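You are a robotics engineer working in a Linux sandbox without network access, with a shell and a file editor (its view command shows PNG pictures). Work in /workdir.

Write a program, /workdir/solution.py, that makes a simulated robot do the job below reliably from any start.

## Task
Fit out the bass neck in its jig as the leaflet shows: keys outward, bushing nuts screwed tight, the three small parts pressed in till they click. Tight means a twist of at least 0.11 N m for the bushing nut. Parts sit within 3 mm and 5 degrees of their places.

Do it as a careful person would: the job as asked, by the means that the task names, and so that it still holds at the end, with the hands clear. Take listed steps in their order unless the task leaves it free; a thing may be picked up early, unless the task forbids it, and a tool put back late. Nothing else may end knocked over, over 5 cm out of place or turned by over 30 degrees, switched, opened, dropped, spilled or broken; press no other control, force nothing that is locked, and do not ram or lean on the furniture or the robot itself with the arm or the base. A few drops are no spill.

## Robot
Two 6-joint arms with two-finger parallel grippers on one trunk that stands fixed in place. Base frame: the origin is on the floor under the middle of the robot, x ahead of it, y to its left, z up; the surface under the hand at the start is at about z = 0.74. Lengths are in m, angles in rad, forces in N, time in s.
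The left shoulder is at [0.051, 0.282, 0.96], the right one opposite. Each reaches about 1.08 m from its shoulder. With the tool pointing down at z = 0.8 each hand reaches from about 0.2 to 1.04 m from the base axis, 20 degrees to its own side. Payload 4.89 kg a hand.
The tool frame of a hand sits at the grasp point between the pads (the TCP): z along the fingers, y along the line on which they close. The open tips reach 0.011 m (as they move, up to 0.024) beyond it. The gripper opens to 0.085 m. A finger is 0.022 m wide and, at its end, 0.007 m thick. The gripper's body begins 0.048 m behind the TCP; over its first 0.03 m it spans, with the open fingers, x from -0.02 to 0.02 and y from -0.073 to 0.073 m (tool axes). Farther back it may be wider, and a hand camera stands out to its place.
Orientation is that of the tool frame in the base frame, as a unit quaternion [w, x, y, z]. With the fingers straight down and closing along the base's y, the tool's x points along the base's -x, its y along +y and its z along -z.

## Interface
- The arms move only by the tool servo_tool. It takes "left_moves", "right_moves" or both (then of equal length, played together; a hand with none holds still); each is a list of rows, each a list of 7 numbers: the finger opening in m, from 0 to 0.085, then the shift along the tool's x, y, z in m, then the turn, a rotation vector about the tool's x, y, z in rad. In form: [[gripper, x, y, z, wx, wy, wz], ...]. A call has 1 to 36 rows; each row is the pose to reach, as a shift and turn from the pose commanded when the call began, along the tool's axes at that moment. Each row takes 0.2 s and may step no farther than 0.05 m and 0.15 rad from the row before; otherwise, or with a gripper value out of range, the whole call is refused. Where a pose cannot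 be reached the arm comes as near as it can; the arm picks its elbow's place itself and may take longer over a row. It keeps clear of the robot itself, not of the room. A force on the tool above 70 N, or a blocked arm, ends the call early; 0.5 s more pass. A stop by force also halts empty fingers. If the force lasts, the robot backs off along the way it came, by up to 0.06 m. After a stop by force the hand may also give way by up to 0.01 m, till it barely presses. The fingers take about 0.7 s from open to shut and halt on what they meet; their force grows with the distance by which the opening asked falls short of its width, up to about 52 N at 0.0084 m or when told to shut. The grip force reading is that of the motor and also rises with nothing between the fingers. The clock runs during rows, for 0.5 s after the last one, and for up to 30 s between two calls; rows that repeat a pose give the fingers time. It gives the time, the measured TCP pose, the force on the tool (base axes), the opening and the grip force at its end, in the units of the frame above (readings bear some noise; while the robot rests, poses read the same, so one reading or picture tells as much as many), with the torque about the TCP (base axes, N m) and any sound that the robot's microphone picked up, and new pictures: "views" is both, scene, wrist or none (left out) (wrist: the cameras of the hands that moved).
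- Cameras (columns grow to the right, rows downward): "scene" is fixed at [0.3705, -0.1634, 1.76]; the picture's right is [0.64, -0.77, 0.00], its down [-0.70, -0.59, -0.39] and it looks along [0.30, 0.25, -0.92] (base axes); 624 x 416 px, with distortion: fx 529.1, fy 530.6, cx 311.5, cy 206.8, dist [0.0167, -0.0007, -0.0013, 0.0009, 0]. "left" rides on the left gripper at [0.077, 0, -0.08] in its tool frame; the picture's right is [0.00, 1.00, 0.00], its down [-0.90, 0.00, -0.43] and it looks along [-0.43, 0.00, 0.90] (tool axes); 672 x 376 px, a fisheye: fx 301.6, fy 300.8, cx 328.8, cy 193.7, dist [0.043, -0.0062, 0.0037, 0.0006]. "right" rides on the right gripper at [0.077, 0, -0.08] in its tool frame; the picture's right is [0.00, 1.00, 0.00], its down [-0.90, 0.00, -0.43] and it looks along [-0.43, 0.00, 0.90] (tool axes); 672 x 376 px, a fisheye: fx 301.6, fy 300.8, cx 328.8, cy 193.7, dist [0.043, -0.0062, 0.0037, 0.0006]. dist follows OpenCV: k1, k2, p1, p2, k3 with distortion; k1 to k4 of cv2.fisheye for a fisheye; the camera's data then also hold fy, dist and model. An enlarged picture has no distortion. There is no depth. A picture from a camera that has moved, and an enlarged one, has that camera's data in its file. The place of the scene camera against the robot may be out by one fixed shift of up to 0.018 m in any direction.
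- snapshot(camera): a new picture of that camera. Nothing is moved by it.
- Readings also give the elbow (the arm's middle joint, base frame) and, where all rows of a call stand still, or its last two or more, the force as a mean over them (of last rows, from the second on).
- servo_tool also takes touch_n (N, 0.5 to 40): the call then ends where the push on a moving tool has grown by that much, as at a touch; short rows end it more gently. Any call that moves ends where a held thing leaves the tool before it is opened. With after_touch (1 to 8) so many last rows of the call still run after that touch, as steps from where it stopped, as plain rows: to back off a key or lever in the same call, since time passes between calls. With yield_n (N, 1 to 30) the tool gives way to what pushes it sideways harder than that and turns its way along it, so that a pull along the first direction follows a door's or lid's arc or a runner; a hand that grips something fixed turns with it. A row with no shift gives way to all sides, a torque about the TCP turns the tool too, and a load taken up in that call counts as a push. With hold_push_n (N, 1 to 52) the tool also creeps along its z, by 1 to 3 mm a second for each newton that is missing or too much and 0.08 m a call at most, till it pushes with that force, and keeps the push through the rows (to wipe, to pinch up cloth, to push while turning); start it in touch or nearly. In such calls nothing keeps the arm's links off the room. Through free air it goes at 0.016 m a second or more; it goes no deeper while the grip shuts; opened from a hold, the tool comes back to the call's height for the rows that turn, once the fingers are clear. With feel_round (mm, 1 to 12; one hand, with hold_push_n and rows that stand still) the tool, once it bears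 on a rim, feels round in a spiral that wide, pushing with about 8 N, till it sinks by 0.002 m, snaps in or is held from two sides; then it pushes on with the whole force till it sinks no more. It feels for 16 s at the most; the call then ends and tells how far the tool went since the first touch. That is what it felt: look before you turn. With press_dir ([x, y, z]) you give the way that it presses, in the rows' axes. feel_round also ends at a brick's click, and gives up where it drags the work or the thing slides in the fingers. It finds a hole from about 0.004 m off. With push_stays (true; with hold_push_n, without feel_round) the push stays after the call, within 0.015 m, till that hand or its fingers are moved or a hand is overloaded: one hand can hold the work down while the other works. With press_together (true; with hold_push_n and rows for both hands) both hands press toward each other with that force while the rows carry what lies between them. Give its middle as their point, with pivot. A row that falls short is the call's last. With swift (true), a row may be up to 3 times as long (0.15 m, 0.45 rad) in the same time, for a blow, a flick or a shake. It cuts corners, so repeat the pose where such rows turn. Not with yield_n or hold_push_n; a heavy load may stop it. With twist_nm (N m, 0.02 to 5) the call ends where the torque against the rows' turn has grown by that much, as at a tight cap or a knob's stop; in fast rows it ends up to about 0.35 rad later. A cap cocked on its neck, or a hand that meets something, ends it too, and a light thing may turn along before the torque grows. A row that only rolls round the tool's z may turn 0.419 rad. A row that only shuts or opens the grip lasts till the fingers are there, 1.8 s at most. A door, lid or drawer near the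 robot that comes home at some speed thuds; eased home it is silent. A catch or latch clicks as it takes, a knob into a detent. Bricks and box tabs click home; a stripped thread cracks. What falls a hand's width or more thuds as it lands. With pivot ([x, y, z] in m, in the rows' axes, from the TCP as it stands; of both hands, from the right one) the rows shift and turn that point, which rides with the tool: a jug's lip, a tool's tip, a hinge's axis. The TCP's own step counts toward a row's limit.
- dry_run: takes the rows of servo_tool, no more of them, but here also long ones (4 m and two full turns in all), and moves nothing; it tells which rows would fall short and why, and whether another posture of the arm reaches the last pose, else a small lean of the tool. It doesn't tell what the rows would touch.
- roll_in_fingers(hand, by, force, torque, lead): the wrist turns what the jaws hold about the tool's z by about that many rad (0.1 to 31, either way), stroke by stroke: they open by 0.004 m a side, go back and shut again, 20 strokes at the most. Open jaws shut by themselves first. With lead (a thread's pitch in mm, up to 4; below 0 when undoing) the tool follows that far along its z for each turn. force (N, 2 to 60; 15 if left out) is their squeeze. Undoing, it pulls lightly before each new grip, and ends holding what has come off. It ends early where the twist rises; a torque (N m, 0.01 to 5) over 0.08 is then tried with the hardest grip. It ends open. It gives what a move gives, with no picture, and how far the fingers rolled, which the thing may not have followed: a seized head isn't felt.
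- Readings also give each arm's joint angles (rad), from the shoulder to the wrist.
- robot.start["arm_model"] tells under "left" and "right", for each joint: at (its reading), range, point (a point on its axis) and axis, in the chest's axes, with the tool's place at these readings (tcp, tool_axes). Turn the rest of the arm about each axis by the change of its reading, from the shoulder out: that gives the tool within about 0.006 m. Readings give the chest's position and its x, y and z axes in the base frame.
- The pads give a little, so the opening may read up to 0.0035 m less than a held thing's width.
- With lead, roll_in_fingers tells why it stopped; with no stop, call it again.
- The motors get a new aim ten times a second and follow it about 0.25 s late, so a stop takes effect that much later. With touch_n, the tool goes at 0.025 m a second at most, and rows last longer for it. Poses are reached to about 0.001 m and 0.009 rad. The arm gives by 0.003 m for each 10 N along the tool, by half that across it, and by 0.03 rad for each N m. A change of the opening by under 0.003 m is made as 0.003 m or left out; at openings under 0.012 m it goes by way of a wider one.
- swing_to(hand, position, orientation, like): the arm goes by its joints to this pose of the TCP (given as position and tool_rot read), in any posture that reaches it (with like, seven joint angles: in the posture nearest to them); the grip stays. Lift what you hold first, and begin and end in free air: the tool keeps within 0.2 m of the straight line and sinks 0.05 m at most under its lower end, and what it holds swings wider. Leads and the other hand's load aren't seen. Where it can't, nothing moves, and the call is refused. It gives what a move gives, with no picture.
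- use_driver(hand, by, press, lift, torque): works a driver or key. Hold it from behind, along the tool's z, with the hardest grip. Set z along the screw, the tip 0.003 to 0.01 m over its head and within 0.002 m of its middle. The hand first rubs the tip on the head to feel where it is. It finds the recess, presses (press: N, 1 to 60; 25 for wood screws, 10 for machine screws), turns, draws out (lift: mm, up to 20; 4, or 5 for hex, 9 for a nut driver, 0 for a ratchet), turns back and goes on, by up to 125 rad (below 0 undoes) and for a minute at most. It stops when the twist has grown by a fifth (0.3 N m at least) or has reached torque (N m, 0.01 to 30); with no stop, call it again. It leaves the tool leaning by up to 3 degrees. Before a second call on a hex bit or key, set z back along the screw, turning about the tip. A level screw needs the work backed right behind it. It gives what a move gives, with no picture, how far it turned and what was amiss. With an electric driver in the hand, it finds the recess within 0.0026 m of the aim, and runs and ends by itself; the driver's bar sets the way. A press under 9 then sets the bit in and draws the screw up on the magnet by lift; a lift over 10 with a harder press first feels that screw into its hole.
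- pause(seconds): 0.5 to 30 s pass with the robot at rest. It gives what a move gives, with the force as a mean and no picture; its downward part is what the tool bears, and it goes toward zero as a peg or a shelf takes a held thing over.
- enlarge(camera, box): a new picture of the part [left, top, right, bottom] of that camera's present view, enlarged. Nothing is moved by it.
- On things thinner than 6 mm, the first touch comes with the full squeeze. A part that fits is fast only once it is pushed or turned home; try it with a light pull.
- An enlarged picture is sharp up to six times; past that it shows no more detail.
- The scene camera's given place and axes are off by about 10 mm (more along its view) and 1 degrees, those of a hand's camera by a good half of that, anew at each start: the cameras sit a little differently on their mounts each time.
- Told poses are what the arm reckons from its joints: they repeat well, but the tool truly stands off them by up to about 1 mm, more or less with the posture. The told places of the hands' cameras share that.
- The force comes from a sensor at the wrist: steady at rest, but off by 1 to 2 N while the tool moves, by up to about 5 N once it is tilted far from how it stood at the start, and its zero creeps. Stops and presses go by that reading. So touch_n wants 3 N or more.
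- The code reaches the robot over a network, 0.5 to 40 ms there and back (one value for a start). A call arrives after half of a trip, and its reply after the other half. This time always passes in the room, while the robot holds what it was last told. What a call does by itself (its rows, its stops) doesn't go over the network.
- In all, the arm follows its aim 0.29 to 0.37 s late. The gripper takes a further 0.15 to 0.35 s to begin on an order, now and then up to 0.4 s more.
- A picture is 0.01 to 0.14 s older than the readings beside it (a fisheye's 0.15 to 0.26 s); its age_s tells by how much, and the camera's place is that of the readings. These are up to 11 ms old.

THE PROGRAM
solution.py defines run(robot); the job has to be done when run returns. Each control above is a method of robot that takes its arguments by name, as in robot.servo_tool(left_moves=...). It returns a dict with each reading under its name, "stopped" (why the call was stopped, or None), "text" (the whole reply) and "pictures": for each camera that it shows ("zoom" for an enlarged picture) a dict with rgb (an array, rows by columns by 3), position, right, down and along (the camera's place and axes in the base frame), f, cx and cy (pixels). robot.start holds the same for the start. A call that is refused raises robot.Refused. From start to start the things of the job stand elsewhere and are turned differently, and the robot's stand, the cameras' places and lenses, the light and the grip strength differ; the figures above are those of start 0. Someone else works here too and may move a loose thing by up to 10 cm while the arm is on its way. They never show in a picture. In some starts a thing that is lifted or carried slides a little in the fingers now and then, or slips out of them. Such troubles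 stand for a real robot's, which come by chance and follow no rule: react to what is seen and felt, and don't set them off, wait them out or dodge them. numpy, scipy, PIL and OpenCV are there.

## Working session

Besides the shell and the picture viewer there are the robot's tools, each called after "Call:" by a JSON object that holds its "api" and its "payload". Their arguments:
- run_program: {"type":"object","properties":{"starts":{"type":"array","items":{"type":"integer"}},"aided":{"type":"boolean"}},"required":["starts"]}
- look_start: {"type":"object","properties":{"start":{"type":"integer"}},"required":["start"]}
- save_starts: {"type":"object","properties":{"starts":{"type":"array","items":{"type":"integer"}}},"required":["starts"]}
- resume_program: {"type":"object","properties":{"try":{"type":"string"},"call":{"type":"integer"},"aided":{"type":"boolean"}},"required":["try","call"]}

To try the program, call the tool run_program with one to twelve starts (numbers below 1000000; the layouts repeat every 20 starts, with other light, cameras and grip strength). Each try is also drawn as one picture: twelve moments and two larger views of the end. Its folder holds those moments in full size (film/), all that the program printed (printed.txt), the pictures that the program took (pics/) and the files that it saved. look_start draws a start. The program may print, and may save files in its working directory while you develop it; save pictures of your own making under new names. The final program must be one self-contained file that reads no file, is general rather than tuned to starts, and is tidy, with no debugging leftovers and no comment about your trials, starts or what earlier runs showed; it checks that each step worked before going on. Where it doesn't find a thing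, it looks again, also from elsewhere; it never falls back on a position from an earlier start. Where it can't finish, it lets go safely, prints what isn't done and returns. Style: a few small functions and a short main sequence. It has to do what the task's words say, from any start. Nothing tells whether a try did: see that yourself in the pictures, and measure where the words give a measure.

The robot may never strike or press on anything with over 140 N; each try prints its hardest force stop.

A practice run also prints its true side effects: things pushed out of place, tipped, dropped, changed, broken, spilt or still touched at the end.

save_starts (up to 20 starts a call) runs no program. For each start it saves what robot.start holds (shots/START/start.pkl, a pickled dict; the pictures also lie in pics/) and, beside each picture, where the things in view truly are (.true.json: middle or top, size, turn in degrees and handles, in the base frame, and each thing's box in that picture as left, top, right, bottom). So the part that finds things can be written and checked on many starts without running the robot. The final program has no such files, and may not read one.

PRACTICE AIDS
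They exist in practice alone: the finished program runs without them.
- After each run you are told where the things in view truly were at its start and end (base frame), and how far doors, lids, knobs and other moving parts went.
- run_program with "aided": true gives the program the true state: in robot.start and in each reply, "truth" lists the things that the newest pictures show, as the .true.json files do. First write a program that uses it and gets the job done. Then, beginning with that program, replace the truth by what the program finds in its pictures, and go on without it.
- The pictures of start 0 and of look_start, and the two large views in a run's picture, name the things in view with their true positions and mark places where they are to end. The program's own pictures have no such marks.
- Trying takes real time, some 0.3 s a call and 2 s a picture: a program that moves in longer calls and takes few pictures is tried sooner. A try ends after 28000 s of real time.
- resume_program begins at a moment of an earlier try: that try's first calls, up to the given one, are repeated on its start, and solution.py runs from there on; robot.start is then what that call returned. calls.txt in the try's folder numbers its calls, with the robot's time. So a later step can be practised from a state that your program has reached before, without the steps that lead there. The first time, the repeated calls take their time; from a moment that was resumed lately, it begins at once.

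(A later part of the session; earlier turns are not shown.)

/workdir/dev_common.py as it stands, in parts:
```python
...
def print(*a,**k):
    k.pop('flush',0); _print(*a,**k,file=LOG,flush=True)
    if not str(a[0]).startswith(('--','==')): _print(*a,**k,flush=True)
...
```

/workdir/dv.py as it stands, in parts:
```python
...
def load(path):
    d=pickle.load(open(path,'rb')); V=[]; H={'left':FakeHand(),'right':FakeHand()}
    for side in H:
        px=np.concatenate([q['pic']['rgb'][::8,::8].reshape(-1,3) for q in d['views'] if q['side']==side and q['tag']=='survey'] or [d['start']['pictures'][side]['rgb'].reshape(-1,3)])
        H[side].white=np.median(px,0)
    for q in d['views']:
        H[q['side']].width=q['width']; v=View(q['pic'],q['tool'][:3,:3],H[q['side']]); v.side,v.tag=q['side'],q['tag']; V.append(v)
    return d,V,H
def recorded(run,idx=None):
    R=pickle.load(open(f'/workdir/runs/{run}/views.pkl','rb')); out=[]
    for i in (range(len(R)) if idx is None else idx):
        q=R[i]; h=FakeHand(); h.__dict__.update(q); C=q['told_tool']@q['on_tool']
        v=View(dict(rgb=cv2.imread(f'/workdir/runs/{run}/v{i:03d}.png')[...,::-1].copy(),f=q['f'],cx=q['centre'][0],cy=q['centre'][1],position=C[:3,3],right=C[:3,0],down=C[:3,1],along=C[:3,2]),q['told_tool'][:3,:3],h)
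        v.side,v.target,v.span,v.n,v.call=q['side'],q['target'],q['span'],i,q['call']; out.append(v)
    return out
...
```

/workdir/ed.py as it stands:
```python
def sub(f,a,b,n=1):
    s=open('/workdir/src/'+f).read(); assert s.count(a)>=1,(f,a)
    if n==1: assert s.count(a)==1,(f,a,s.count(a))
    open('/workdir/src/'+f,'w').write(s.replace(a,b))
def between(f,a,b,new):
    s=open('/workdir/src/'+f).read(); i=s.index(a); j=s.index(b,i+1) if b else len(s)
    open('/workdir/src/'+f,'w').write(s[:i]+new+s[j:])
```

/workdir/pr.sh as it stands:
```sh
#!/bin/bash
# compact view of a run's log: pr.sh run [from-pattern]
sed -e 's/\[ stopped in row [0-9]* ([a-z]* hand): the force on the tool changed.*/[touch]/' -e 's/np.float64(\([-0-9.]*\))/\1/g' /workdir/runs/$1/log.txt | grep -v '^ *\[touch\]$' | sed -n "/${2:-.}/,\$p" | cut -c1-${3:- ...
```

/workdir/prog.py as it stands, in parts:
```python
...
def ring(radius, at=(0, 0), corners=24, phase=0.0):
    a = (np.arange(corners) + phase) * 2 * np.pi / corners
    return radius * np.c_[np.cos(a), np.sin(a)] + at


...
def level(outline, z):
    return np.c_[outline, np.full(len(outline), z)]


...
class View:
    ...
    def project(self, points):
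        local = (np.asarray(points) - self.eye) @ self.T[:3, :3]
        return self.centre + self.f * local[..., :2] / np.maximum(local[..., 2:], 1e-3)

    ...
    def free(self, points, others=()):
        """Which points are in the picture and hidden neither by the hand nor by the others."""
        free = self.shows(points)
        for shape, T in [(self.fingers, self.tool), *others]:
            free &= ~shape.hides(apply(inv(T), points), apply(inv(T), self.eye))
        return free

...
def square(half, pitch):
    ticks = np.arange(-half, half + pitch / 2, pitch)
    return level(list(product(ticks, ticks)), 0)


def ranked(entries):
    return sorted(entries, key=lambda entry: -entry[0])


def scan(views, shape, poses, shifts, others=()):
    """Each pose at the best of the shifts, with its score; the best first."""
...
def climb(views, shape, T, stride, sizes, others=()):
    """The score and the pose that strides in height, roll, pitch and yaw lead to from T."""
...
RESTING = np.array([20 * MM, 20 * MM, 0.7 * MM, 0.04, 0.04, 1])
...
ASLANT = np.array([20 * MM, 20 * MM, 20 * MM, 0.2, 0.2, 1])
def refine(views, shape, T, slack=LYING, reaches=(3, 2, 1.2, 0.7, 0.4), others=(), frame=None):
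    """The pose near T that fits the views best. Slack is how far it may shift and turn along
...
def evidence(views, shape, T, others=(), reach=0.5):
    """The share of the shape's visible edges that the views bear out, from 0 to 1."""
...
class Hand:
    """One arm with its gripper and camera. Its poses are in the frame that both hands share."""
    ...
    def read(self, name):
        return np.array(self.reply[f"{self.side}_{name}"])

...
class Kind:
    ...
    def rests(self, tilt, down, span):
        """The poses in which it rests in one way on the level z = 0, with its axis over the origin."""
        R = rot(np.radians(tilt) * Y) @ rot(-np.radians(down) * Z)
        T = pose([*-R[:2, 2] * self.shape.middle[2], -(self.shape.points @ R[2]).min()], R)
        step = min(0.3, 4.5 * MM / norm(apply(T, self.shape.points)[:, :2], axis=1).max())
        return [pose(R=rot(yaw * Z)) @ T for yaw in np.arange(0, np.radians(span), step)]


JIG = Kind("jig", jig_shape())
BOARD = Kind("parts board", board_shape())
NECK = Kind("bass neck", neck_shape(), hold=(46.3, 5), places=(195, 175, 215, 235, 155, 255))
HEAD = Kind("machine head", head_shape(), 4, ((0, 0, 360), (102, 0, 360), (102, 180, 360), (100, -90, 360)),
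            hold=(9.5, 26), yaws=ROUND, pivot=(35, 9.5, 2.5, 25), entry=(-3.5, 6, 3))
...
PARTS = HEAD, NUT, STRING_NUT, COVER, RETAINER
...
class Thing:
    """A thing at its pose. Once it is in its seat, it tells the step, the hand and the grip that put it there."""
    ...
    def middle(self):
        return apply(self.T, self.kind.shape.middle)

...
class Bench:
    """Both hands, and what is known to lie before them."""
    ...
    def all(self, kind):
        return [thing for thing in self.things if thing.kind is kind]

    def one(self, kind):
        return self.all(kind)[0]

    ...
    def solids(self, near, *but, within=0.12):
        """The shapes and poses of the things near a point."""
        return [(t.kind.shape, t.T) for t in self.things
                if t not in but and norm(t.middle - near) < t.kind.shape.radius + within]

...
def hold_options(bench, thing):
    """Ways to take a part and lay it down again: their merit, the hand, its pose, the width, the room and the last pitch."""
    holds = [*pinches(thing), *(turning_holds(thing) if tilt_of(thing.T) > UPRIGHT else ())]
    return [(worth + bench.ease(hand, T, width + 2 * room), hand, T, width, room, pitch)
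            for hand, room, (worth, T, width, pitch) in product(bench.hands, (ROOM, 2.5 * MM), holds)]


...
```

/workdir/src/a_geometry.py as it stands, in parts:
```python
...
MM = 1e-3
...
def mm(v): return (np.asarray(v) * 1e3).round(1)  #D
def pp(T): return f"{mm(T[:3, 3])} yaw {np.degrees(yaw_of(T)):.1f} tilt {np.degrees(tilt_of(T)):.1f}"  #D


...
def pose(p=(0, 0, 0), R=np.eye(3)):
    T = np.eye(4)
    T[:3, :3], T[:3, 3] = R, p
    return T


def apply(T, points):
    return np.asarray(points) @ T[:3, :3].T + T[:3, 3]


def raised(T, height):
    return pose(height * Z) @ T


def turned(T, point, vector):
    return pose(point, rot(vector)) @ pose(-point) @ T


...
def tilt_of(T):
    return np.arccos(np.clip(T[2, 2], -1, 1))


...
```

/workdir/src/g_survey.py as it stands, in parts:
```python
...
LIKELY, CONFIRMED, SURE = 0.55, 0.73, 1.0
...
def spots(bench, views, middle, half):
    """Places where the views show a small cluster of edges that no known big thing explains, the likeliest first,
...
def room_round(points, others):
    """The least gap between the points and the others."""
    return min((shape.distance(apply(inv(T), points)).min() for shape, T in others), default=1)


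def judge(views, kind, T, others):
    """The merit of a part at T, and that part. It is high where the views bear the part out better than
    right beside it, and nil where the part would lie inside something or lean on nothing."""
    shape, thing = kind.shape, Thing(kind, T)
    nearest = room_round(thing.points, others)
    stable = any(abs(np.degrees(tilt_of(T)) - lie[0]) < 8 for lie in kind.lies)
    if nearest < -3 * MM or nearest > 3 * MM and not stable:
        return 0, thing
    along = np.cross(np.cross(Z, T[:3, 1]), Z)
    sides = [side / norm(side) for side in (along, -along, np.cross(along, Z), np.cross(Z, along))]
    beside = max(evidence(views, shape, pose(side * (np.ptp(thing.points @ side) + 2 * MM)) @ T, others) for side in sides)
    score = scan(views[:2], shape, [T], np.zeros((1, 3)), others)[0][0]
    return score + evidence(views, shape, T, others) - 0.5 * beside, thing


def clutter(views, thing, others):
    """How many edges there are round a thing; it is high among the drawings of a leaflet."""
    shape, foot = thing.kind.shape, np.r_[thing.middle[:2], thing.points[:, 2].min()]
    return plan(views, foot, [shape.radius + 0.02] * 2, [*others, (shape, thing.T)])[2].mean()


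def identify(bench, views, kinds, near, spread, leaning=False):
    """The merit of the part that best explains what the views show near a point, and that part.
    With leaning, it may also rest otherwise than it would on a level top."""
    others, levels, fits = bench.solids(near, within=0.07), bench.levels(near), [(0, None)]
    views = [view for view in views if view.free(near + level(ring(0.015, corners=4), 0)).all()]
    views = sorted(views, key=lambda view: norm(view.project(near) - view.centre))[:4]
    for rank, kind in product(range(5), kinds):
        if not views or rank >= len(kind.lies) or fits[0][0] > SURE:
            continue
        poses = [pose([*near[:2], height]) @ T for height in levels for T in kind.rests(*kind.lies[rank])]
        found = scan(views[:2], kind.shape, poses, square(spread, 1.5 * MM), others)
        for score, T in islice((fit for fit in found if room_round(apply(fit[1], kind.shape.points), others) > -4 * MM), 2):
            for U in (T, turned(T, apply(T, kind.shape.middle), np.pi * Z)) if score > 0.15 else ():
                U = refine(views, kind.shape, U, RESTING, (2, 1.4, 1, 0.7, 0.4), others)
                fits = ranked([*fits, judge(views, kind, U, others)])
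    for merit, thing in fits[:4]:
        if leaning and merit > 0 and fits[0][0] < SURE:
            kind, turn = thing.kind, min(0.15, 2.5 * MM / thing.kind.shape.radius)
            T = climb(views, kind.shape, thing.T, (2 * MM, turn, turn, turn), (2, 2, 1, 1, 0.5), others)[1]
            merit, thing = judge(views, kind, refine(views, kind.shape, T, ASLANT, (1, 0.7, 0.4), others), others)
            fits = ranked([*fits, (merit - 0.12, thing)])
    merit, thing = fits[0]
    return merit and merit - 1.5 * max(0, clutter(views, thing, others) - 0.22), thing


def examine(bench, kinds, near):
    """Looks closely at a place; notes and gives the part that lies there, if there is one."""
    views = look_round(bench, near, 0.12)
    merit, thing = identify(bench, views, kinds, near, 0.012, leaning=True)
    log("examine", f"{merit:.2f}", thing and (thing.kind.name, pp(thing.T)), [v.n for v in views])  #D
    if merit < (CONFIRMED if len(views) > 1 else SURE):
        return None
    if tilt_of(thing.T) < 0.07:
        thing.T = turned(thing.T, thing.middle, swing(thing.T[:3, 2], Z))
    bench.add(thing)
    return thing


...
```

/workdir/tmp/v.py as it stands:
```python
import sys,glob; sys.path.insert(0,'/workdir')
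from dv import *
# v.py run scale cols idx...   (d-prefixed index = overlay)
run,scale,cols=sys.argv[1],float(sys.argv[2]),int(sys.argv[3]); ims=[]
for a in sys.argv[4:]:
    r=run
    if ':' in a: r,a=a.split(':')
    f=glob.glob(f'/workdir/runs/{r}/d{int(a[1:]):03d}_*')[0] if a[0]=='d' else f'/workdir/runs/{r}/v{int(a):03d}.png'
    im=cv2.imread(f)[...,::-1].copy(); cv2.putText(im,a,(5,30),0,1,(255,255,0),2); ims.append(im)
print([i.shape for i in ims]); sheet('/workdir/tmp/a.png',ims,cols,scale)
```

Call:
{"api": "run_program", "payload": {"starts": [55,57,69,70], "aided": true}}

```text
start 55: the program ran to its end; ended at 2555 s after 1146 calls; force stops 0; side effects: none; picture: runs/028_start55/film.png
truly, at the start (base frame, m): bass neck middle [0.76, -0.342, 0.752], turned -86.0 degrees; machine head middle [0.41, -0.209, 0.766], turned 93.0 degrees; machine head middle [0.54, -0.308, 0.766], turned -152.0 degrees; machine head middle [0.456, -0.435, 0.766], turned 70.0 degrees; machine head middle [0.441, -0.127, 0.766], turned -6.0 degrees; bushing nut middle [0.71, 0.11, 0.75], turned -176.0 degrees; bushing nut middle [0.428, -0.044, 0.748], turned -49.0 degrees; bushing nut middle [0.61, -0.152, 0.76], turned -172.0 degrees; bushing nut middle [0.623, 0.22, 0.748], turned 33.0 degrees; string nut middle [0.47, 0.046, 0.743], turned 87.0 degrees; truss rod cover middle [0.311, -0.138, 0.744], turned 13.0 degrees; string retainer middle [0.461, 0.085, 0.749], turned -132.0 degrees; parts board middle [0.595, 0.145, 0.749], turned -90.0 degrees
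truly, at the end (base frame, m): bass neck middle [0.613, -0.188, 0.785], turned -90.0 degrees; machine head middle [0.565, 0.028, 0.784], turned 90.0 degrees; machine head middle [0.661, -0.024, 0.784], turned -90.0 degrees; machine head middle [0.564, -0.023, 0.785], turned 88.0 degrees; machine head middle [0.661, 0.028, 0.784], turned -90.0 degrees; bushing nut middle [0.587, -0.024, 0.789], turned -75.0 degrees; bushing nut middle [0.588, 0.028, 0.795], turned -60.0 degrees; bushing nut middle [0.638, -0.024, 0.795], turned -120.0 degrees; bushing nut middle [0.638, 0.028, 0.795], turned -60.0 degrees; string nut middle [0.613, -0.107, 0.796], turned 90.0 degrees; truss rod cover middle [0.612, -0.078, 0.786], turned -90.0 degrees; string retainer middle [0.612, -0.05, 0.789], turned -103.0 degrees; clothes brush middle [0.365, -0.825, 0.818], turned -82.0 degrees; sticker roll middle [0.455, -0.84, 0.814], turned -90.0 degrees; folded orange t-shirt middle [0.407, -0.827, 0.792], turned -90.0 degrees; scrap tray middle [0.57, 0.705, 0.752], turned -90.0 degrees
PRACTICE DROP of machine head at [ 494.4 -113.   826.5]
Trouble: the machine head has slipped out
PRACTICE DROP of bass neck at [ 686.9 -269.4  886.2]
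Trouble: the bass neck has slipped out
PRACTICE DROP of bushing nut at [541.5 106.  815.8]
Trouble: the bushing nut has slipped out
RESULT left: [] real 2903 s

start 57: the program ran to its end; ended at 2432 s after 1129 calls; force stops 0; side effects: none; picture: runs/028_start57/film.png
truly, at the start (base frame, m): bass neck middle [0.796, -0.231, 0.752], turned -91.0 degrees; machine head middle [0.864, 0.131, 0.766], turned -108.0 degrees; machine head middle [0.492, -0.132, 0.766], turned 77.0 degrees; machine head middle [0.569, -0.32, 0.766], turned -142.0 degrees; machine head middle [0.665, -0.371, 0.766], turned 119.0 degrees; bushing nut middle [0.526, 0.0, 0.748], turned 33.0 degrees; bushing nut middle [0.657, 0.305, 0.76], turned -111.0 degrees; bushing nut middle [0.656, -0.076, 0.76], turned 111.0 degrees; bushing nut middle [0.526, 0.243, 0.748], turned -166.0 degrees; string nut middle [0.711, -0.044, 0.743], turned -90.0 degrees; truss rod cover middle [0.44, 0.091, 0.744], turned 57.0 degrees; string retainer middle [0.496, -0.057, 0.749], turned 90.0 degrees; parts board middle [0.69, 0.274, 0.749], turned -87.0 degrees; orange t-shirt middle [0.728, -0.676, 0.776], its own corners (two of the hem, then the upper outer ends) [[0.649, -0.681, 0.745], [0.721, -0.672, 0.745], [0.777, -0.774, 0.745], [0.673, -0.599, 0.745]], the middle of its top edge [0.812, -0.699, 0.749], 21% lying open; bass neck leaflet middle [0.967, -0.151, 0.879], turned -93.0 degrees
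truly, at the end (base frame, m): bass neck middle [0.663, -0.088, 0.785], turned -90.0 degrees; machine head middle [0.711, 0.127, 0.784], turned -90.0 degrees; machine head middle [0.615, 0.127, 0.784], turned 90.0 degrees; machine head middle [0.711, 0.075, 0.784], turned -90.0 degrees; machine head middle [0.614, 0.077, 0.785], turned 88.0 degrees; bushing nut middle [0.637, 0.076, 0.789], turned -16.0 degrees; bushing nut middle [0.688, 0.127, 0.795], turned 150.0 degrees; bushing nut middle [0.688, 0.075, 0.795], turned 120.0 degrees; bushing nut middle [0.638, 0.128, 0.795], turned -150.0 degrees; string nut middle [0.662, -0.007, 0.796], turned 90.0 degrees; truss rod cover middle [0.663, 0.021, 0.786], turned -90.0 degrees; string retainer middle [0.663, 0.05, 0.789], turned 90.0 degrees; clothes brush middle [0.415, -0.725, 0.818], turned -82.0 degrees; sticker roll middle [0.505, -0.74, 0.814], turned -90.0 degrees; folded orange t-shirt middle [0.457, -0.727, 0.792], turned -90.0 degrees; folded orange t-shirt middle [0.47, -0.728, 0.771], turned -89.0 degrees
PRACTICE DROP of machine head at [561.3 -31.8 831.4]
Trouble: the machine head has slipped out
PRACTICE DROP of bass neck at [ 727.6 -166.2  884.3]
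Trouble: the bass neck has slipped out
Trouble: the bushing nut is not in the hand
PRACTICE DROP of bushing nut at [668.3 185.4 842.2]
Trouble: the bushing nut has slipped out
RESULT left: [] real 2872 s

start 69: the program ran to its end; ended at 1807 s after 697 calls; force stops 0; side effects: none; picture: runs/028_start69/film.png
truly, at the start (base frame, m): bass neck middle [0.73, -0.213, 0.752], turned -90.0 degrees; machine head middle [0.371, 0.225, 0.766], turned -35.0 degrees; machine head middle [0.442, 0.121, 0.766], turned -165.0 degrees; machine head middle [0.499, -0.177, 0.766], turned -14.0 degrees; machine head middle [0.395, -0.096, 0.766], turned 69.0 degrees; bushing nut middle [0.673, 0.298, 0.76], turned -138.0 degrees; bushing nut middle [0.501, 0.21, 0.748], turned 10.0 degrees; bushing nut middle [0.743, 0.332, 0.748], turned 149.0 degrees; bushing nut middle [0.54, 0.003, 0.748], turned 91.0 degrees; string nut middle [0.795, 0.231, 0.743], turned -4.0 degrees; truss rod cover middle [0.761, 0.117, 0.744], turned -28.0 degrees; string retainer middle [0.808, -0.073, 0.749], turned -24.0 degrees; parts board middle [0.586, 0.299, 0.749], turned -92.0 degrees; orange t-shirt middle [0.678, -0.626, 0.776], its own corners (two of the hem, then the upper outer ends) [[0.599, -0.631, 0.745], [0.671, -0.622, 0.745], [0.727, -0.724, 0.745], [0.623, -0.549, 0.745]], the middle of its top edge [0.762, -0.649, 0.749], 21% lying open; bass neck leaflet middle [0.941, -0.067, 0.879], turned -91.0 degrees; white tub middle [0.675, -0.635, 0.775], turned -90.0 degrees
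truly, at the end (base frame, m): bass neck middle [0.73, -0.213, 0.752], turned -90.0 degrees; machine head middle [0.484, 0.226, 0.759], turned 22.0 degrees; machine head middle [0.564, 0.178, 0.785], turned 90.0 degrees; machine head middle [0.564, 0.125, 0.785], turned 93.0 degrees; machine head middle [0.66, 0.125, 0.784], turned -92.0 degrees; bushing nut middle [0.673, 0.298, 0.76], turned -138.0 degrees; bushing nut middle [0.503, 0.21, 0.748], turned 11.0 degrees; bushing nut middle [0.743, 0.332, 0.748], turned 149.0 degrees; bushing nut middle [0.54, 0.003, 0.748], turned 91.0 degrees; string nut middle [0.795, 0.231, 0.743], turned -4.0 degrees; truss rod cover middle [0.761, 0.117, 0.744], turned -28.0 degrees; string retainer middle [0.808, -0.073, 0.749], turned -24.0 degrees; clothes brush middle [0.365, -0.675, 0.818], turned -82.0 degrees; sticker roll middle [0.455, -0.69, 0.814], turned -90.0 degrees; folded orange t-shirt middle [0.407, -0.677, 0.792], turned -90.0 degrees; folded orange t-shirt middle [0.42, -0.678, 0.771], turned -89.0 degrees
PRACTICE DROP of machine head at [447.5 195.8 823.9]
Trouble: the machine head has slipped out
Trouble: the jig is not ready for the neck
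Trouble: no loose machine head is found
Trouble: no loose machine head is found
Trouble: no loose machine head is found
Trouble: no loose machine head is found
Trouble: no loose machine head is found
Trouble: no loose machine head is found
Trouble: no loose machine head is found
Trouble: no loose machine head is found
Trouble: no loose machine head is found
RESULT left: [0, 4, 5, 6, 7, 8, 9, 10, 11] real 3874 s

start 70: the program ran to its end; ended at 1697 s after 614 calls; force stops 0; side effects: none; picture: runs/028_start70/film.png
truly, at the start (base frame, m): bass neck middle [0.748, -0.2, 0.752], turned -93.0 degrees; machine head middle [0.51, -0.046, 0.766], turned 151.0 degrees; machine head middle [0.504, -0.214, 0.766], turned -148.0 degrees; machine head middle [0.386, -0.262, 0.766], turned -110.0 degrees; machine head middle [0.489, -0.463, 0.766], turned -44.0 degrees; bushing nut middle [0.447, 0.132, 0.748], turned 103.0 degrees; bushing nut middle [0.782, 0.102, 0.748], turned 158.0 degrees; bushing nut middle [0.611, 0.155, 0.76], turned -20.0 degrees; bushing nut middle [0.736, 0.242, 0.748], turned 6.0 degrees; string nut middle [0.449, 0.044, 0.743], turned -5.0 degrees; truss rod cover middle [0.334, 0.203, 0.744], turned 166.0 degrees; string retainer middle [0.349, 0.121, 0.749], turned 126.0 degrees; parts board middle [0.588, 0.204, 0.749], turned -89.0 degrees; bass neck leaflet middle [0.926, -0.204, 0.879], turned -95.0 degrees; orange t-shirt middle [0.678, -0.726, 0.776], its own corners (two of the hem, then the upper outer ends) [[0.599, -0.73, 0.745], [0.671, -0.722, 0.745], [0.727, -0.824, 0.745], [0.623, -0.649, 0.745]], the middle of its top edge [0.762, -0.749, 0.749], 21% lying open; white tub middle [0.675,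 -0.735, 0.775], turned -90.0 degrees
truly, at the end (base frame, m): bass neck middle [0.748, -0.2, 0.752], turned -93.0 degrees; machine head middle [0.66, 0.077, 0.785], turned -91.0 degrees; machine head middle [0.562, -0.145, 0.756], turned 167.0 degrees; machine head middle [0.565, 0.078, 0.785], turned 90.0 degrees; machine head middle [0.659, 0.026, 0.785], turned -90.0 degrees; bushing nut middle [0.447, 0.132, 0.748], turned 103.0 degrees; bushing nut middle [0.782, 0.102, 0.748], turned 158.0 degrees; bushing nut middle [0.611, 0.155, 0.76], turned -20.0 degrees; bushing nut middle [0.736, 0.242, 0.748], turned 6.0 degrees; string nut middle [0.449, 0.044, 0.743], turned -5.0 degrees; truss rod cover middle [0.334, 0.203, 0.744], turned 166.0 degrees; string retainer middle [0.349, 0.121, 0.749], turned 126.0 degrees; clothes brush middle [0.365, -0.775, 0.818], turned -82.0 degrees; sticker roll middle [0.455, -0.79, 0.814], turned -90.0 degrees; folded orange t-shirt middle [0.407, -0.777, 0.792], turned -90.0 degrees; folded orange t-shirt middle [0.42, -0.778, 0.771], turned -89.0 degrees
Trouble: the machine head has slipped out
Trouble: no loose machine head is found
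Trouble: no loose machine head is found
Trouble: no loose machine head is found
Trouble: no loose machine head is found
Trouble: no loose machine head is found
Trouble: no loose machine head is found
Trouble: no loose machine head is found
Trouble: no loose machine head is found
Trouble: no loose machine head is found
Trouble: no loose machine head is found
RESULT left: [3, 4, 5, 6, 7, 8, 9, 10, 11] real 4268 s
```

```bash
cd /workdir; ./pr.sh 028_start69 'PRACTICE' 150 | grep -v '^ *spot 0.[56]' | head -80; python3 - <<'E'
import pickle
for run in ('028_start69','028_start70'):
    R=pickle.load(open(f'runs/{run}/views.pkl','rb')); last=None
    for i,q in enumerate(R):
        for t in q['truth'] or []:
            if t['name']=='machine head' and t.get('tilt',0)>5 and (t['centre'],t['tilt'])!=last: last=(t['centre'],t['tilt']); print(run,i,t)
E
```

```text
PRACTICE DROP of machine head at [447.5 195.8 823.9]
Trouble: the machine head has slipped out
== state 2 at call 257, real 645 s, cpu 152 s, sim 631.9
    
-- step 1 machine head
    survey 4 [84]
    examine 1.07 ('machine head', '[635.6 178.9 758.7] yaw -89.7 tilt 0.1') [88, 89]
    examine 1.09 ('machine head', '[635.7 178.8 758.2] yaw -89.6 tilt 0.1') [90, 91]
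    merit -0.15 of 20
    pick left machine head 92 e 0.66 [-0.1  0.1 -0. ] yaw 90
      down False [ 0.4 -0.  -0.5]
      grip 9.2 of 9.5 37.6 [-0.5  0.2  1.6] [ 0.4 -0.  -0.5]
    sight 93 [0.6  0.61 0.59 0.58] [-0.4 -0.3 -0. ] [ 5.1 -4.   3.7]    base [0.2 0.3 0. ] 0.90
    rim [-0.1 -0.3  0.2] [0.3 1.  1.5]
    sight 94 [0.6  0.61 0.54 0.59] [-0.1 -0.  -0. ] [ 2.9  3.5 -3.2]    base [0.2 0.3 0. ] 0.89
    in [-0.4 -0.   0.2] [-0.9  1.3  8.2]
    inspect 95 [ 0.1  0.4 -0.3] yaw -0.1 tilt 0.3 0.66
== state 3 at call 311, real 995 s, cpu 293 s, sim None
    
-- step 2 machine head
    examine 1.10 ('machine head', '[ 415.6 -103.2  740.2] yaw 70.2 tilt 0.2') [96, 97]
    merit -0.19 of 22
    pick left machine head 98 e 0.70 [-0.8  0.1 -0. ] yaw -140
      down False [-0.3  0.3  0.7]
      grip 9.2 of 9.5 38.3 [0.3 0.6 0.6] [-0.3  0.3  0.6]
    sight 99 [0.43 0.55 0.44 0.42] [ 1.  -0.2 -0. ] [10.3 19.5 45.5]    base [ 0.  0. -0.] 0.77
    rim [ 0.5 -0.1  0.6] [-0.1  0.   0.7]
    sight 100 [0.54 0.56 0.51 0.49] [0.1 0.1 0. ] [-4.1 -6.3  8.4]    base [-0.  -0.3 -0. ] 0.80
    in [-0.2 -0.   5.3] [-1.9  1.   7.7]
    sight 101 [0.39 0.36 0.39 0.44] [-0.5  0.1  0. ] [ 3.7 -6.4 33.2]    base [-0.1  0.  -0. ] 0.80
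    in [-0.2  0.2  4.9] [-0.9  0.9  6. ]
    sight 102 [0.44 0.4  0.39 0.46] [-0.2 -0.2 -0. ] [ 2.1 10.  20.3]    base [-0.3 -0.  -0. ] 0.81
    in [-0.5 -0.   5.6] [-0.2  0.4  1.8]
    sight 103 [0.54 0.47 0.49 0.46] [-0.3  0.  -0. ] [ 9.9 -6.6 34.7]    base [0.1 0.  0. ] 0.81
    in [-0.3  0.4 -0.2] [-2.2  0.9  7.5]
    inspect 104 [0.  0.2 0.3] yaw -0.7 tilt 0.1 0.65
== state 4 at call 375, real 1076 s, cpu 298 s, sim None
    
-- step 3 machine head
    examine 1.17 ('machine head', '[ 492.8 -198.5  740.5] yaw -14.2 tilt 0.1') [105, 106]
    merit -0.10 of 20
    pick right machine head 107 e 0.69 [ 0.4  0.4 -0. ] yaw -14
      down False [-0.3 -0.4  0.2]
      grip 9.2 of 9.5 38.0 [ 0.   0.7 -0.1] [-0.3 -0.4  0.2]
    sight 108 [0.47 0.43 0.45 0.42] [-0.7 -0.2 -0. ] [  6.3  -9.2 -35.3]    base [ 0.4 -0.  -0. ] 0.78
    rim [-0.3  0.4  0.4] [0.2 0.5 0.5]
    sight 109 [0.55 0.5  0.56 0.52] [-0.6  0.1 -0. ] [ -4.   -6.9 -40.1]    base [0.4 0.3 0. ] 0.78
    in [0.2 0.2 5.1] [-1.3 -1.   8.5]
    sight 110 [0.57 0.58 0.56 0.58] [-0.   0.2 -0. ] [ -1.5  -3.3 -20.2]    base [ 0.1 -0.  -0. ] 0.77
    in [0.2 0.3 5. ] [-1.3 -0.7  8. ]
    sight 111 [0.62 0.63 0.66 0.55] [-0.1 -0.2 -0. ] [  1.1  -2.6 -10.7]    base [0.7 0.4 0. ] 0.78
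    in [ 0.5  0.  -0.1] [-1.6 -1.6  8.6]
    inspect 112 [ 0.1 -0.1 -0.5] yaw 1.1 tilt 0.5 0.69
== state 5 at call 433, real 1146 s, cpu 301 s, sim None
    
-- step 4 bass neck
    head 0.24 [-0.2 -0.2 -0.3] yaw -0.1 tilt 0.4 [113, 114]
    head 0.59 [-0.1  0.2 -0.1] yaw -0.7 tilt 0.8 [113, 114]
    head 0.56 [ 0.2 -0.1  0.1] yaw -0.2 tilt 0.2 [113, 114]
    head 0.58 [ 0.4  0.1 -0. ] yaw 0.8 tilt 0.4 [113, 114]
Trouble: the jig is not ready for the neck
== state 6 at call 443, real 1160 s, cpu 302 s, sim 966.7
    
-- step 0 machine head
    survey 4 [115]
    survey 27 [119]
    examine 0.56 ('machine head', '[459.5 194.8 755. ] yaw 17.5 tilt 101.7') [146, 147]
    examine 0.00 None []
    examine 0.46 ('machine head', '[882.2  85.  756.2] yaw -157.1 tilt 102.7') [148, 149]
    examine 0.48 ('machine head', '[232.7  82.  740.2] yaw 179.6 tilt 0.5') [150, 151]
    examine 0.50 ('machine head', '[232.9 103.3 739.8] yaw 0.0 tilt 0.3') [152, 153]
    examine 0.00 None []
    survey 28 [154]
    spot 0.72 machine head [460.4 194.2 756.8] yaw 16.5 tilt 100.7
    examine 0.59 ('machine head', '[466.2 195.6 756.8] yaw 23.0 tilt 101.6') [182, 183]
    examine 0.48 ('machine head', '[ 252.2 -173.3  756.5] yaw -1.9 tilt 104.9') [184, 185]
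Trouble: no loose machine head is found
== state 7 at call 610, real 3053 s, cpu 1625 s, sim 1444.9
    
-- step 0 machine head
028_start69 84 {'name': 'machine head', 'centre': [0.484, 0.226, 0.759], 'size': [0.03, 0.072, 0.053], 'yaw': 22.0, 'tilt': 75, 'foot_top_z': [0.738, 0.781]}
028_start70 85 {'name': 'machine head', 'centre': [0.562, -0.145, 0.756], 'size': [0.03, 0.072, 0.053], 'yaw': 167.0, 'tilt': 85, 'foot_top_z': [0.738, 0.775]}
```

```bash
cd /workdir && ./pr.sh 028_start70 'step 3' 150 | grep -v '^ *spot 0.5' | head -70
```

```text
-- step 3 machine head
    survey 4 [171]
Trouble: no loose machine head is found
== state 5 at call 523, real 3129 s, cpu 1816 s, sim 1316.2
    
-- step 3 machine head
    survey 4 [175]
Trouble: no loose machine head is found
== state 6 at call 533, real 3253 s, cpu 1914 s, sim 1358.2
    
-- step 3 machine head
    survey 4 [179]
Trouble: no loose machine head is found
== state 7 at call 543, real 3380 s, cpu 2016 s, sim 1400.2
    
-- step 3 machine head
    survey 4 [183]
Trouble: no loose machine head is found
== state 8 at call 553, real 3509 s, cpu 2117 s, sim 1442.2
    
-- step 3 machine head
    survey 4 [187]
Trouble: no loose machine head is found
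== state 9 at call 563, real 3643 s, cpu 2225 s, sim 1484.2
    
-- step 3 machine head
    survey 4 [191]
Trouble: no loose machine head is found
== state 10 at call 573, real 3769 s, cpu 2328 s, sim 1526.2
    
-- step 3 machine head
    survey 4 [195]
Trouble: no loose machine head is found
== state 11 at call 583, real 3898 s, cpu 2432 s, sim 1568.2
    
-- step 3 machine head
    survey 4 [199]
Trouble: no loose machine head is found
== state 12 at call 593, real 4017 s, cpu 2525 s, sim 1610.2
    
-- step 3 machine head
    survey 4 [203]
Trouble: no loose machine head is found
== state 13 at call 603, real 4146 s, cpu 2626 s, sim 1652.2
    
-- step 3 machine head
    survey 4 [207]
Trouble: no loose machine head is found
== state 14 at call 613, real 4267 s, cpu 2718 s, sim 1694.2
RESULT left: [3, 4, 5, 6, 7, 8, 9, 10, 11] real 4268 s
```

```bash
cd /workdir && ./pr.sh 028_start70 . 150 | grep -n -B12 -A32 'slipped' | head -70; python3 tmp/v.py 028_start69 0.5 3 146 147 182 183 84 028_start70:85
```

```text
42-    sight 80 [0.64 0.6  0.65 0.51] [-0.3 -0.3 -0. ] [ -2.2   0.2 -10.2]    base [ 0.6 -0.4  0. ] 0.84
43-    in [ 0.1 -0.4  0.2] [-1.1  0.5  8.6]
44-    inspect 81 [ 0.   0.4 -1. ] yaw -0.1 tilt 0.3 0.69
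45-== state 1 at call 242, real 622 s, cpu 163 s, sim None
46-    
47--- step 1 machine head
48-    examine 1.16 ('machine head', '[ 490.3 -194.4  740.1] yaw -147.7 tilt 0.1') [82, 83]
49-    merit -0.13 of 20
50-    pick right machine head 84 e 0.56 [-0.2 -0.1  0. ] yaw 92
51-      down False [0.4 0.4 0.6]
52-      grip 9.2 of 9.5 45.5 [0.5 0.8 0. ] [0.4 0.4 0.6]
53-      [ stopped in row 9 (right hand): the held thing left the tool; the commanded pose is now the measured one | heard  ]
54:Trouble: the machine head has slipped out
55-== state 2 at call 267, real 658 s, cpu 165 s, sim 641.2
56-    
57--- step 1 machine head
58-    survey 4 [85]
59-    spot 0.71 machine head [633.6  77.1 764.2] yaw -91.6 tilt 2.5
60-    survey 28 [89]
61-    spot 0.60 machine head [835.2 378.8 752.7] yaw -100.1 tilt 99.3
62-    examine 0.00 None []
63-    survey 28 [117]
64-    spot 0.59 machine head [874.4 -54.7 754.2] yaw -167.9 tilt 101.3
65-    spot 0.60 machine head [190.1 423.9 754.4] yaw -136.0 tilt 99.8
66-    spot 0.56 machine head [ 237.3 -381.1  755. ] yaw -175.5 tilt 99.9
67-    examine 0.45 ('machine head', '[867.1 -39.5 755. ] yaw 168.1 tilt 101.4') [145, 146]
68-    examine 0.00 None []
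69-    examine 0.53 ('machine head', '[ 254.7 -350.3  756.2] yaw 0.5 tilt 102.6') [147]
70-    examine 1.15 ('machine head', '[ 363.8 -254.5  740.8] yaw -109.4 tilt 0.2') [148, 149]
71-    merit -0.18 of 10
72-    pick right machine head 150 e 0.60 [ 0.  -0.2  0. ] yaw -79
73-      down False [ 0.3  0.1 -0.2]
74-      grip 9.2 of 9.5 45.7 [-0.4  1.2  1.1] [ 0.3  0.1 -0.3]
75-    sight 151 [0.59 0.54 0.58 0.52] [-0.6  0.6 -0. ] [-3.9 -7.8 11.8]    base [-0.2 -0.   0. ] 0.84
76-    rim [-0.1 -0.2  0.5] [0.3 1.2 2.3]
77-    sight 152 [0.54 0.53 0.52 0.42] [-0.7 -0.3 -0. ] [ 12.1 -24.9   0.4]    base [-0.1 -0.1  0. ] 0.71
78-    in [0.1 0.2 0.6] [-1.   0.4  7.3]
79-    inspect 153 [-0.3 -0.2  0.2] yaw -0.5 tilt 0.3 0.60
80-== state 3 at call 442, real 2750 s, cpu 1609 s, sim None
81-    
82--- step 2 machine head
83-    survey 3 [154]
84-    spot 0.57 machine head [ 545.8 -122.3  754.6] yaw -170.2 tilt 99.4
85-    spot 0.57 machine head [236.  -71.6 756. ] yaw -2.0 tilt 102.0
86-    spot 0.61 machine head [ 209.6 -217.4  757.1] yaw 140.8 tilt 103.9
[(672, 672, 3), (672, 672, 3), (672, 672, 3), (672, 672, 3), (672, 672, 3), (672, 672, 3)]
```

View /workdir/tmp/a.png

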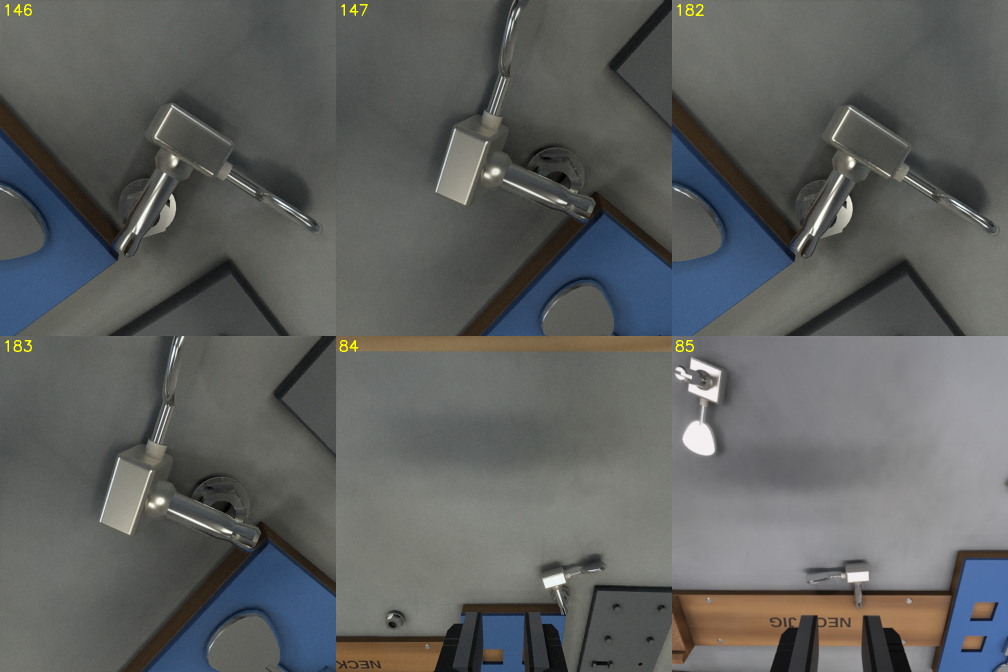

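```bash
cd /workdir && cp -r src tmp/src_v5 && python3 - <<'E'
from ed import *
s=open('src/g_survey.py').read()
a=s.index('def judge('); b=s.index('def clutter(')
s=s[:a]+'''def clear_of(others, shape, found, count):
    """The first few of the scored poses in which the shape lies inside none of the others."""
    return list(islice((fit for fit in found if room_round(apply(fit[1], shape.points), others) > -4 * MM), count))


def judge(views, kind, T, others):
    """The merit of a part at T, and that part. It is high where the views bear the part out better than right
    beside it, and nil where the part is known already, would lie inside something or lean on nothing."""
    shape, thing = kind.shape, Thing(kind, T)
    known = any(other is shape and norm(Thing(kind, place).core - thing.core) < 7 * MM for other, place in others)
    nearest = room_round(thing.cloud, others)
    stable = any(abs(np.degrees(tilt_of(T)) - lie[0]) < 8 for lie in kind.lies)
    if known or nearest < -3 * MM or nearest > 3 * MM and not stable:
        return 0, thing
    along = np.cross(np.cross(Z, T[:3, 1]), Z)
    sides = [side / norm(side) for side in (along, -along, np.cross(along, Z), np.cross(Z, along))]
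    beside = max(evidence(views, shape, pose(side * (np.ptp(thing.points @ side) + 2 * MM)) @ T, others) for side in sides)
    score = scan(views[:2], shape, [T], np.zeros((1, 3)), others)[0][0]
    return score + evidence(views, shape, T, others) - 0.5 * beside, thing


'''+s[b:]
a=s.index('def identify('); b=s.index('def examine(')
s=s[:a]+'''def resting_fits(views, kind, found, others):
    """The judged parts that the best of the scored poses lead to, either way round."""
    for score, T in clear_of(others, kind.shape, found, 2):
        for U in (T, turned(T, apply(T, kind.shape.middle), np.pi * Z)) if score > 0.15 else ():
            yield judge(views, kind, refine(views, kind.shape, U, RESTING, (2, 1.4, 1, 0.7, 0.4), others), others)


def leaning_fits(views, kind, T, others):
    """The same for a part that lies about as at T, but tipped up by something under it."""
    shape, floor, ticks = kind.shape, apply(T, kind.shape.points)[:, 2].min(), np.arange(-0.6, 0.61, 0.15)
    poses = [turned(T, apply(T, shape.middle), turn) for turn in product(ticks, ticks, (-0.1, 0, 0.1))]
    poses = [raised(U, floor - apply(U, shape.points)[:, 2].min()) for U in poses]
    for _, U in clear_of(others, shape, scan(views[:2], shape, poses, square(8 * MM, 1 * MM)), 1):
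        turn = min(0.15, 2.5 * MM / shape.radius)
        U = climb(views[:2], shape, U, (2 * MM, turn, turn, turn), (2, 1, 1, 0.5))[1]
        merit, thing = judge(views, kind, refine(views, shape, U, ASLANT, (1, 0.7, 0.4), others), others)
        yield merit - 0.12, thing


def identify(bench, views, kinds, near, spread, leaning=False):
    """The merit of the part that best explains what the views show near a point, and that part.
    With leaning, it may also rest otherwise than it would on a level top."""
    others, levels = bench.solids(near, within=0.07), bench.levels(near)
    views = [view for view in views if view.free(near + level(ring(0.015, corners=4), 0)).all()]
    views = sorted(views, key=lambda view: norm(view.project(near) - view.centre))[:4]
    fits, rough = [(0, None)], {kind: [] for kind in kinds}
    for rank, kind in product(range(5), kinds):
        if views and rank < len(kind.lies) and fits[0][0] < SURE:
            poses = [pose([*near[:2], height]) @ T for height in levels for T in kind.rests(*kind.lies[rank])]
            found = scan(views[:2], kind.shape, poses, square(spread, 1.5 * MM))
            fits, rough[kind] = ranked([*fits, *resting_fits(views, kind, found, others)]), ranked(rough[kind] + found[:2])
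    for rank, kind in product(range(3), kinds):
        if views and leaning and fits[0][0] < SURE - 0.12:
            fits = ranked([*fits, *leaning_fits(views, kind, rough[kind][rank][1], others)])
    merit, thing = fits[0]
    return merit and merit - 1.5 * max(0, clutter(views, thing, others) - 0.22), thing


'''+s[b:]
open('src/g_survey.py','w').write(s)
E
python3 build.py; cat t24.py | head -20; cat > t41.py <<'E'
from exd import *
cv2.setNumThreads(1)
KINDS={k.name:k for k in (JIG,BOARD,NECK,*PARTS)}
def bench_at(path):
    d=pickle.load(open(f'runs/{path}.pkl','rb')); b=Bench.__new__(Bench); b.hands=[]; b.ground=d['ground']; b.failed_at=[]; b.lost_at=d['lost_at']
    b.things=[Thing(KINDS[t[0]],t[1],t[2]) for t in d['things']]
    for q in d['hands']:
        h=Hand.__new__(Hand); h.__dict__.update(q); h.load=None; b.hands.append(h)
    return b
if __name__=='__main__':
  if sys.argv[1]=='a':
    b=bench_at('028_start69/state06')
    for idx in ((146,147),(182,183),(148,149),(150,151),(184,185)):
        V=recorded('028_start69',idx); t0=time.time(); m,t=identify(b,V,[HEAD],V[0].target,.012,True); print(idx,f'{m:.2f}',t and (pp(t.T),mm(t.middle)),f'{time.time()-t0:.0f}s',flush=True)
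        if m>.7: print('   holds',[(round(o[0],2),o[1].side,mm(o[3]),round(o[5],2)) for o in ranked(hold_options(b,t))[:3]])
    b=bench_at('028_start69/state02'); V=recorded('028_start69',(88,89)); m,t=identify(b,V,[HEAD],V[0].target,.012,True); print('twin',f'{m:.2f}',t and pp(t.T))
  else:
    for st,rng,P in (('028_start70/state02',range(85,89),(.562,-.145)),('028_start70/state02',range(89,117),(.562,-.145)),('028_start70/state02',range(117,145),(.562,-.145)),('028_start69/state02',range(84,88),(.484,.226)),('028_start69/state06',range(119,146),(.484,.226))):
        b=bench_at(st); V=recorded(st.split('/')[0],rng); middle=b.one(JIG).T[:3,3]+[-.03,-.14,.01]; half=np.array([.33,.53])
        if len(V)<9: middle=np.r_[b.lost_at[:2],middle[2]]; half=np.array([.18,.18])
        print(st,rng,mm(middle))
        for k,(near,apart) in enumerate(spots(b,V,middle,half)):
            if norm(near[:2]-P)<.045:
                t0=time.time(); m,t=identify(b,V,[HEAD],near,.018,True); print('  ',k,mm(near[:2]-P),f'apart {apart:.2f} -> {m:.2f}',t and (pp(t.T),mm(t.middle)),f'{time.time()-t0:.0f}s',flush=True)
                if m>.7: print('     holds',[(round(o[0],2),o[1].side,mm(o[3]),round(o[5],2)) for o in ranked(hold_options(b,t))[:3]])
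E
(python3 t41.py a > tmp/o1 2>&1 & python3 t41.py b > tmp/o2 2>&1; wait); cat tmp/o1 tmp/o2
```

```text
from dv import *
import types
def bench_from(path):
    d=pickle.load(open(f'/workdir/runs/{path}.pkl','rb')); b=Bench.__new__(Bench); b.hands=[]
    KINDS={k.name:k for k in (JIG,BOARD,NECK,*PARTS)}
    for q in d['hands']:
        h=Hand.__new__(Hand); h.__dict__.update(q); h.robot=types.SimpleNamespace(start=d['start']); h.load=None; b.hands.append(h)
    b.things=[Thing(KINDS[t[0]],t[1],None if t[2] is None else LEAFLET[t[2]],None if t[3] is None else b.hands[t[3]],t[4],t[5]) for t in d['things']]
    b.failed_at=[]; b.vain_searches=0; b.ground,b.lost_at=d['ground'],d['lost_at']; return b
if __name__=='__main__':
    b=bench_from('024_start5/state04')
    for t in b.things: print(t.kind.name,pp(t.T))
    for lie in HEAD.lies[1:]:
      for yaw in (0,90,180,270):
        T=pose([.4,-.347,TABLE])@pose(R=rot(np.radians(yaw)*Z))@HEAD.rests(*lie)[0]; t=Thing(HEAD,T); b.things.append(t)
        print(lie,yaw,pp(T),'key z',mm(apply(T,[0,.05,.007])[2]-TABLE))
        for w,U,width,pitch in turning_holds(t):
            print('   ',f'{w:.2f}',pp(U),np.degrees(pitch).round(),[(h.reaches(U),mm(b.clearance(U,width+2*ROOM)),mm(b.exposure(U,width))) for h in b.hands])
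        b.things.remove(t)
(146, 147) 0.85 ('[466.32 197.1  750.98] yaw 18.70 tilt 74.77', array([483.08, 227.08, 757.84])) 20s
   holds [(np.float64(-0.17), 'left', np.float64(10.23), 0), (np.float64(-0.17), 'left', np.float64(10.23), 0), (np.float64(-0.22), 'left', np.float64(71.8), 0)]
(182, 183) 0.85 ('[466.26 197.12 751.36] yaw 18.87 tilt 74.11', array([482.92, 227.08, 758.55])) 20s
   holds [(np.float64(-0.17), 'left', np.float64(13.58), 0), (np.float64(-0.17), 'left', np.float64(9.69), 0), (np.float64(-0.17), 'left', np.float64(9.69), 0)]
(148, 149) 0.46 ('[882.2   85.01 756.2 ] yaw -157.11 tilt 102.67', array([867.78,  53.68, 750.08])) 19s
(150, 151) 0.48 ('[232.75  81.95 740.16] yaw 179.65 tilt 0.53', array([232.81,  58.92, 766.54])) 18s
(184, 185) 0.48 ('[ 252.22 -173.34  756.53] yaw -1.95 tilt 104.91', array([ 226.91, -150.  ,  750.08])) 16s
twin 0.32 [656.5  142.09 780.62] yaw 4.82 tilt 102.95
028_start70/state02 range(85, 89) [526.24 -93.31 750.  ]
   2 [-26.76  24.69] apart 0.28 -> 0.71 ('[ 533.13 -124.67  750.61] yaw -179.43 tilt 83.12', array([ 561.47, -144.54,  755.99])) 25s
     holds [(np.float64(-0.0), 'right', np.float64(13.14), 0), (np.float64(-0.0), 'right', np.float64(13.14), 0), (np.float64(-0.06), 'right', np.float64(54.48), 0)]
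   3 [-23.76   9.69] apart 0.28 -> 0.69 ('[ 532.5  -124.29  751.74] yaw 178.33 tilt 83.99', array([ 560.34, -144.89,  757.01])) 25s
   5 [-17.76 -26.31] apart 0.24 -> 0.34 ('[ 555.7  -166.82  757.61] yaw 3.92 tilt 101.09', array([ 528.81, -145.1 ,  751.97])) 22s
   13 [21.24 24.69] apart 0.12 -> 0.39 ('[ 597.83 -109.73  767.02] yaw 99.59 tilt 99.94', array([ 578.98, -138.82,  761.98])) 21s
028_start70/state02 range(89, 117) [580.62 -87.85 750.  ]
   8 [-23.38   6.15] apart 0.27 -> 0.56 ('[ 532.68 -122.86  749.96] yaw -173.10 tilt 82.51', array([ 559.79, -145.  ,  751.24])) 20s
   13 [-20.38 -26.85] apart 0.22 -> 0.35 ('[ 559.5  -165.67  753.91] yaw 4.74 tilt 100.05', array([ 531.06, -145.65,  749.78])) 17s
   27 [21.62 24.15] apart 0.16 -> 0.23 ('[ 590.87 -120.47  786.02] yaw 176.21 tilt 138.80', array([ 576.83, -144.03,  764.24])) 15s
028_start70/state02 range(117, 145) [580.62 -87.85 750.  ]
   8 [-23.38   6.15] apart 0.28 -> 0.53 ('[ 546.25 -122.7   755.27] yaw -170.50 tilt 100.44', array([ 523.49, -148.99,  751.07])) 18s
   12 [-20.38 -26.85] apart 0.23 -> 0.42 ('[ 553.4  -165.61  739.52] yaw 0.85 tilt 1.47', array([ 552.41, -142.93,  766.2 ])) 18s
   28 [21.62 27.15] apart 0.15 -> 0.30 ('[ 598.27 -109.61  768.14] yaw 98.98 tilt 103.52', array([ 579.03, -138.1 ,  761.45])) 15s
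028_start69/state02 range(84, 88) [447.49 195.78 750.  ]
   1 [-30.51  17.78] apart 0.33 -> 0.41 ('[461.39 251.13 755.07] yaw -86.95 tilt 99.87', array([486.42, 227.2 , 749.8 ])) 16s
   2 [ 14.49 -15.22] apart 0.19 -> 0.42 ('[479.85 202.13 740.37] yaw 26.33 tilt 0.98', array([469.78, 222.21, 767.24])) 17s
   3 [-18.51 -18.22] apart 0.22 -> 0.57 ('[478.72 200.63 756.32] yaw 15.84 tilt 103.41', array([447.49, 215.32, 750.38])) 19s
028_start69/state06 range(119, 146) [580.49  13.02 750.  ]
   5 [-29.51  15.02] apart 0.34 -> 0.45 ('[460.16 249.22 755.11] yaw -79.06 tilt 103.16', array([486.63, 226.85, 750.04])) 17s
   7 [ 12.49 -14.98] apart 0.18 -> 0.47 ('[465.71 196.58 753.59] yaw 110.93 tilt 77.17', array([485.51, 202.85, 781.79])) 18s
   11 [-17.51 -17.98] apart 0.15 -> 0.71 ('[465.83 196.71 753.12] yaw 20.65 tilt 76.53', array([482.54, 226.74, 759.89])) 20s
     holds [(np.float64(-0.01), 'left', np.float64(13.35), 0), (np.float64(-0.01), 'left', np.float64(13.35), 0), (np.float64(-0.11), 'right', np.float64(13.35), 0)]
```

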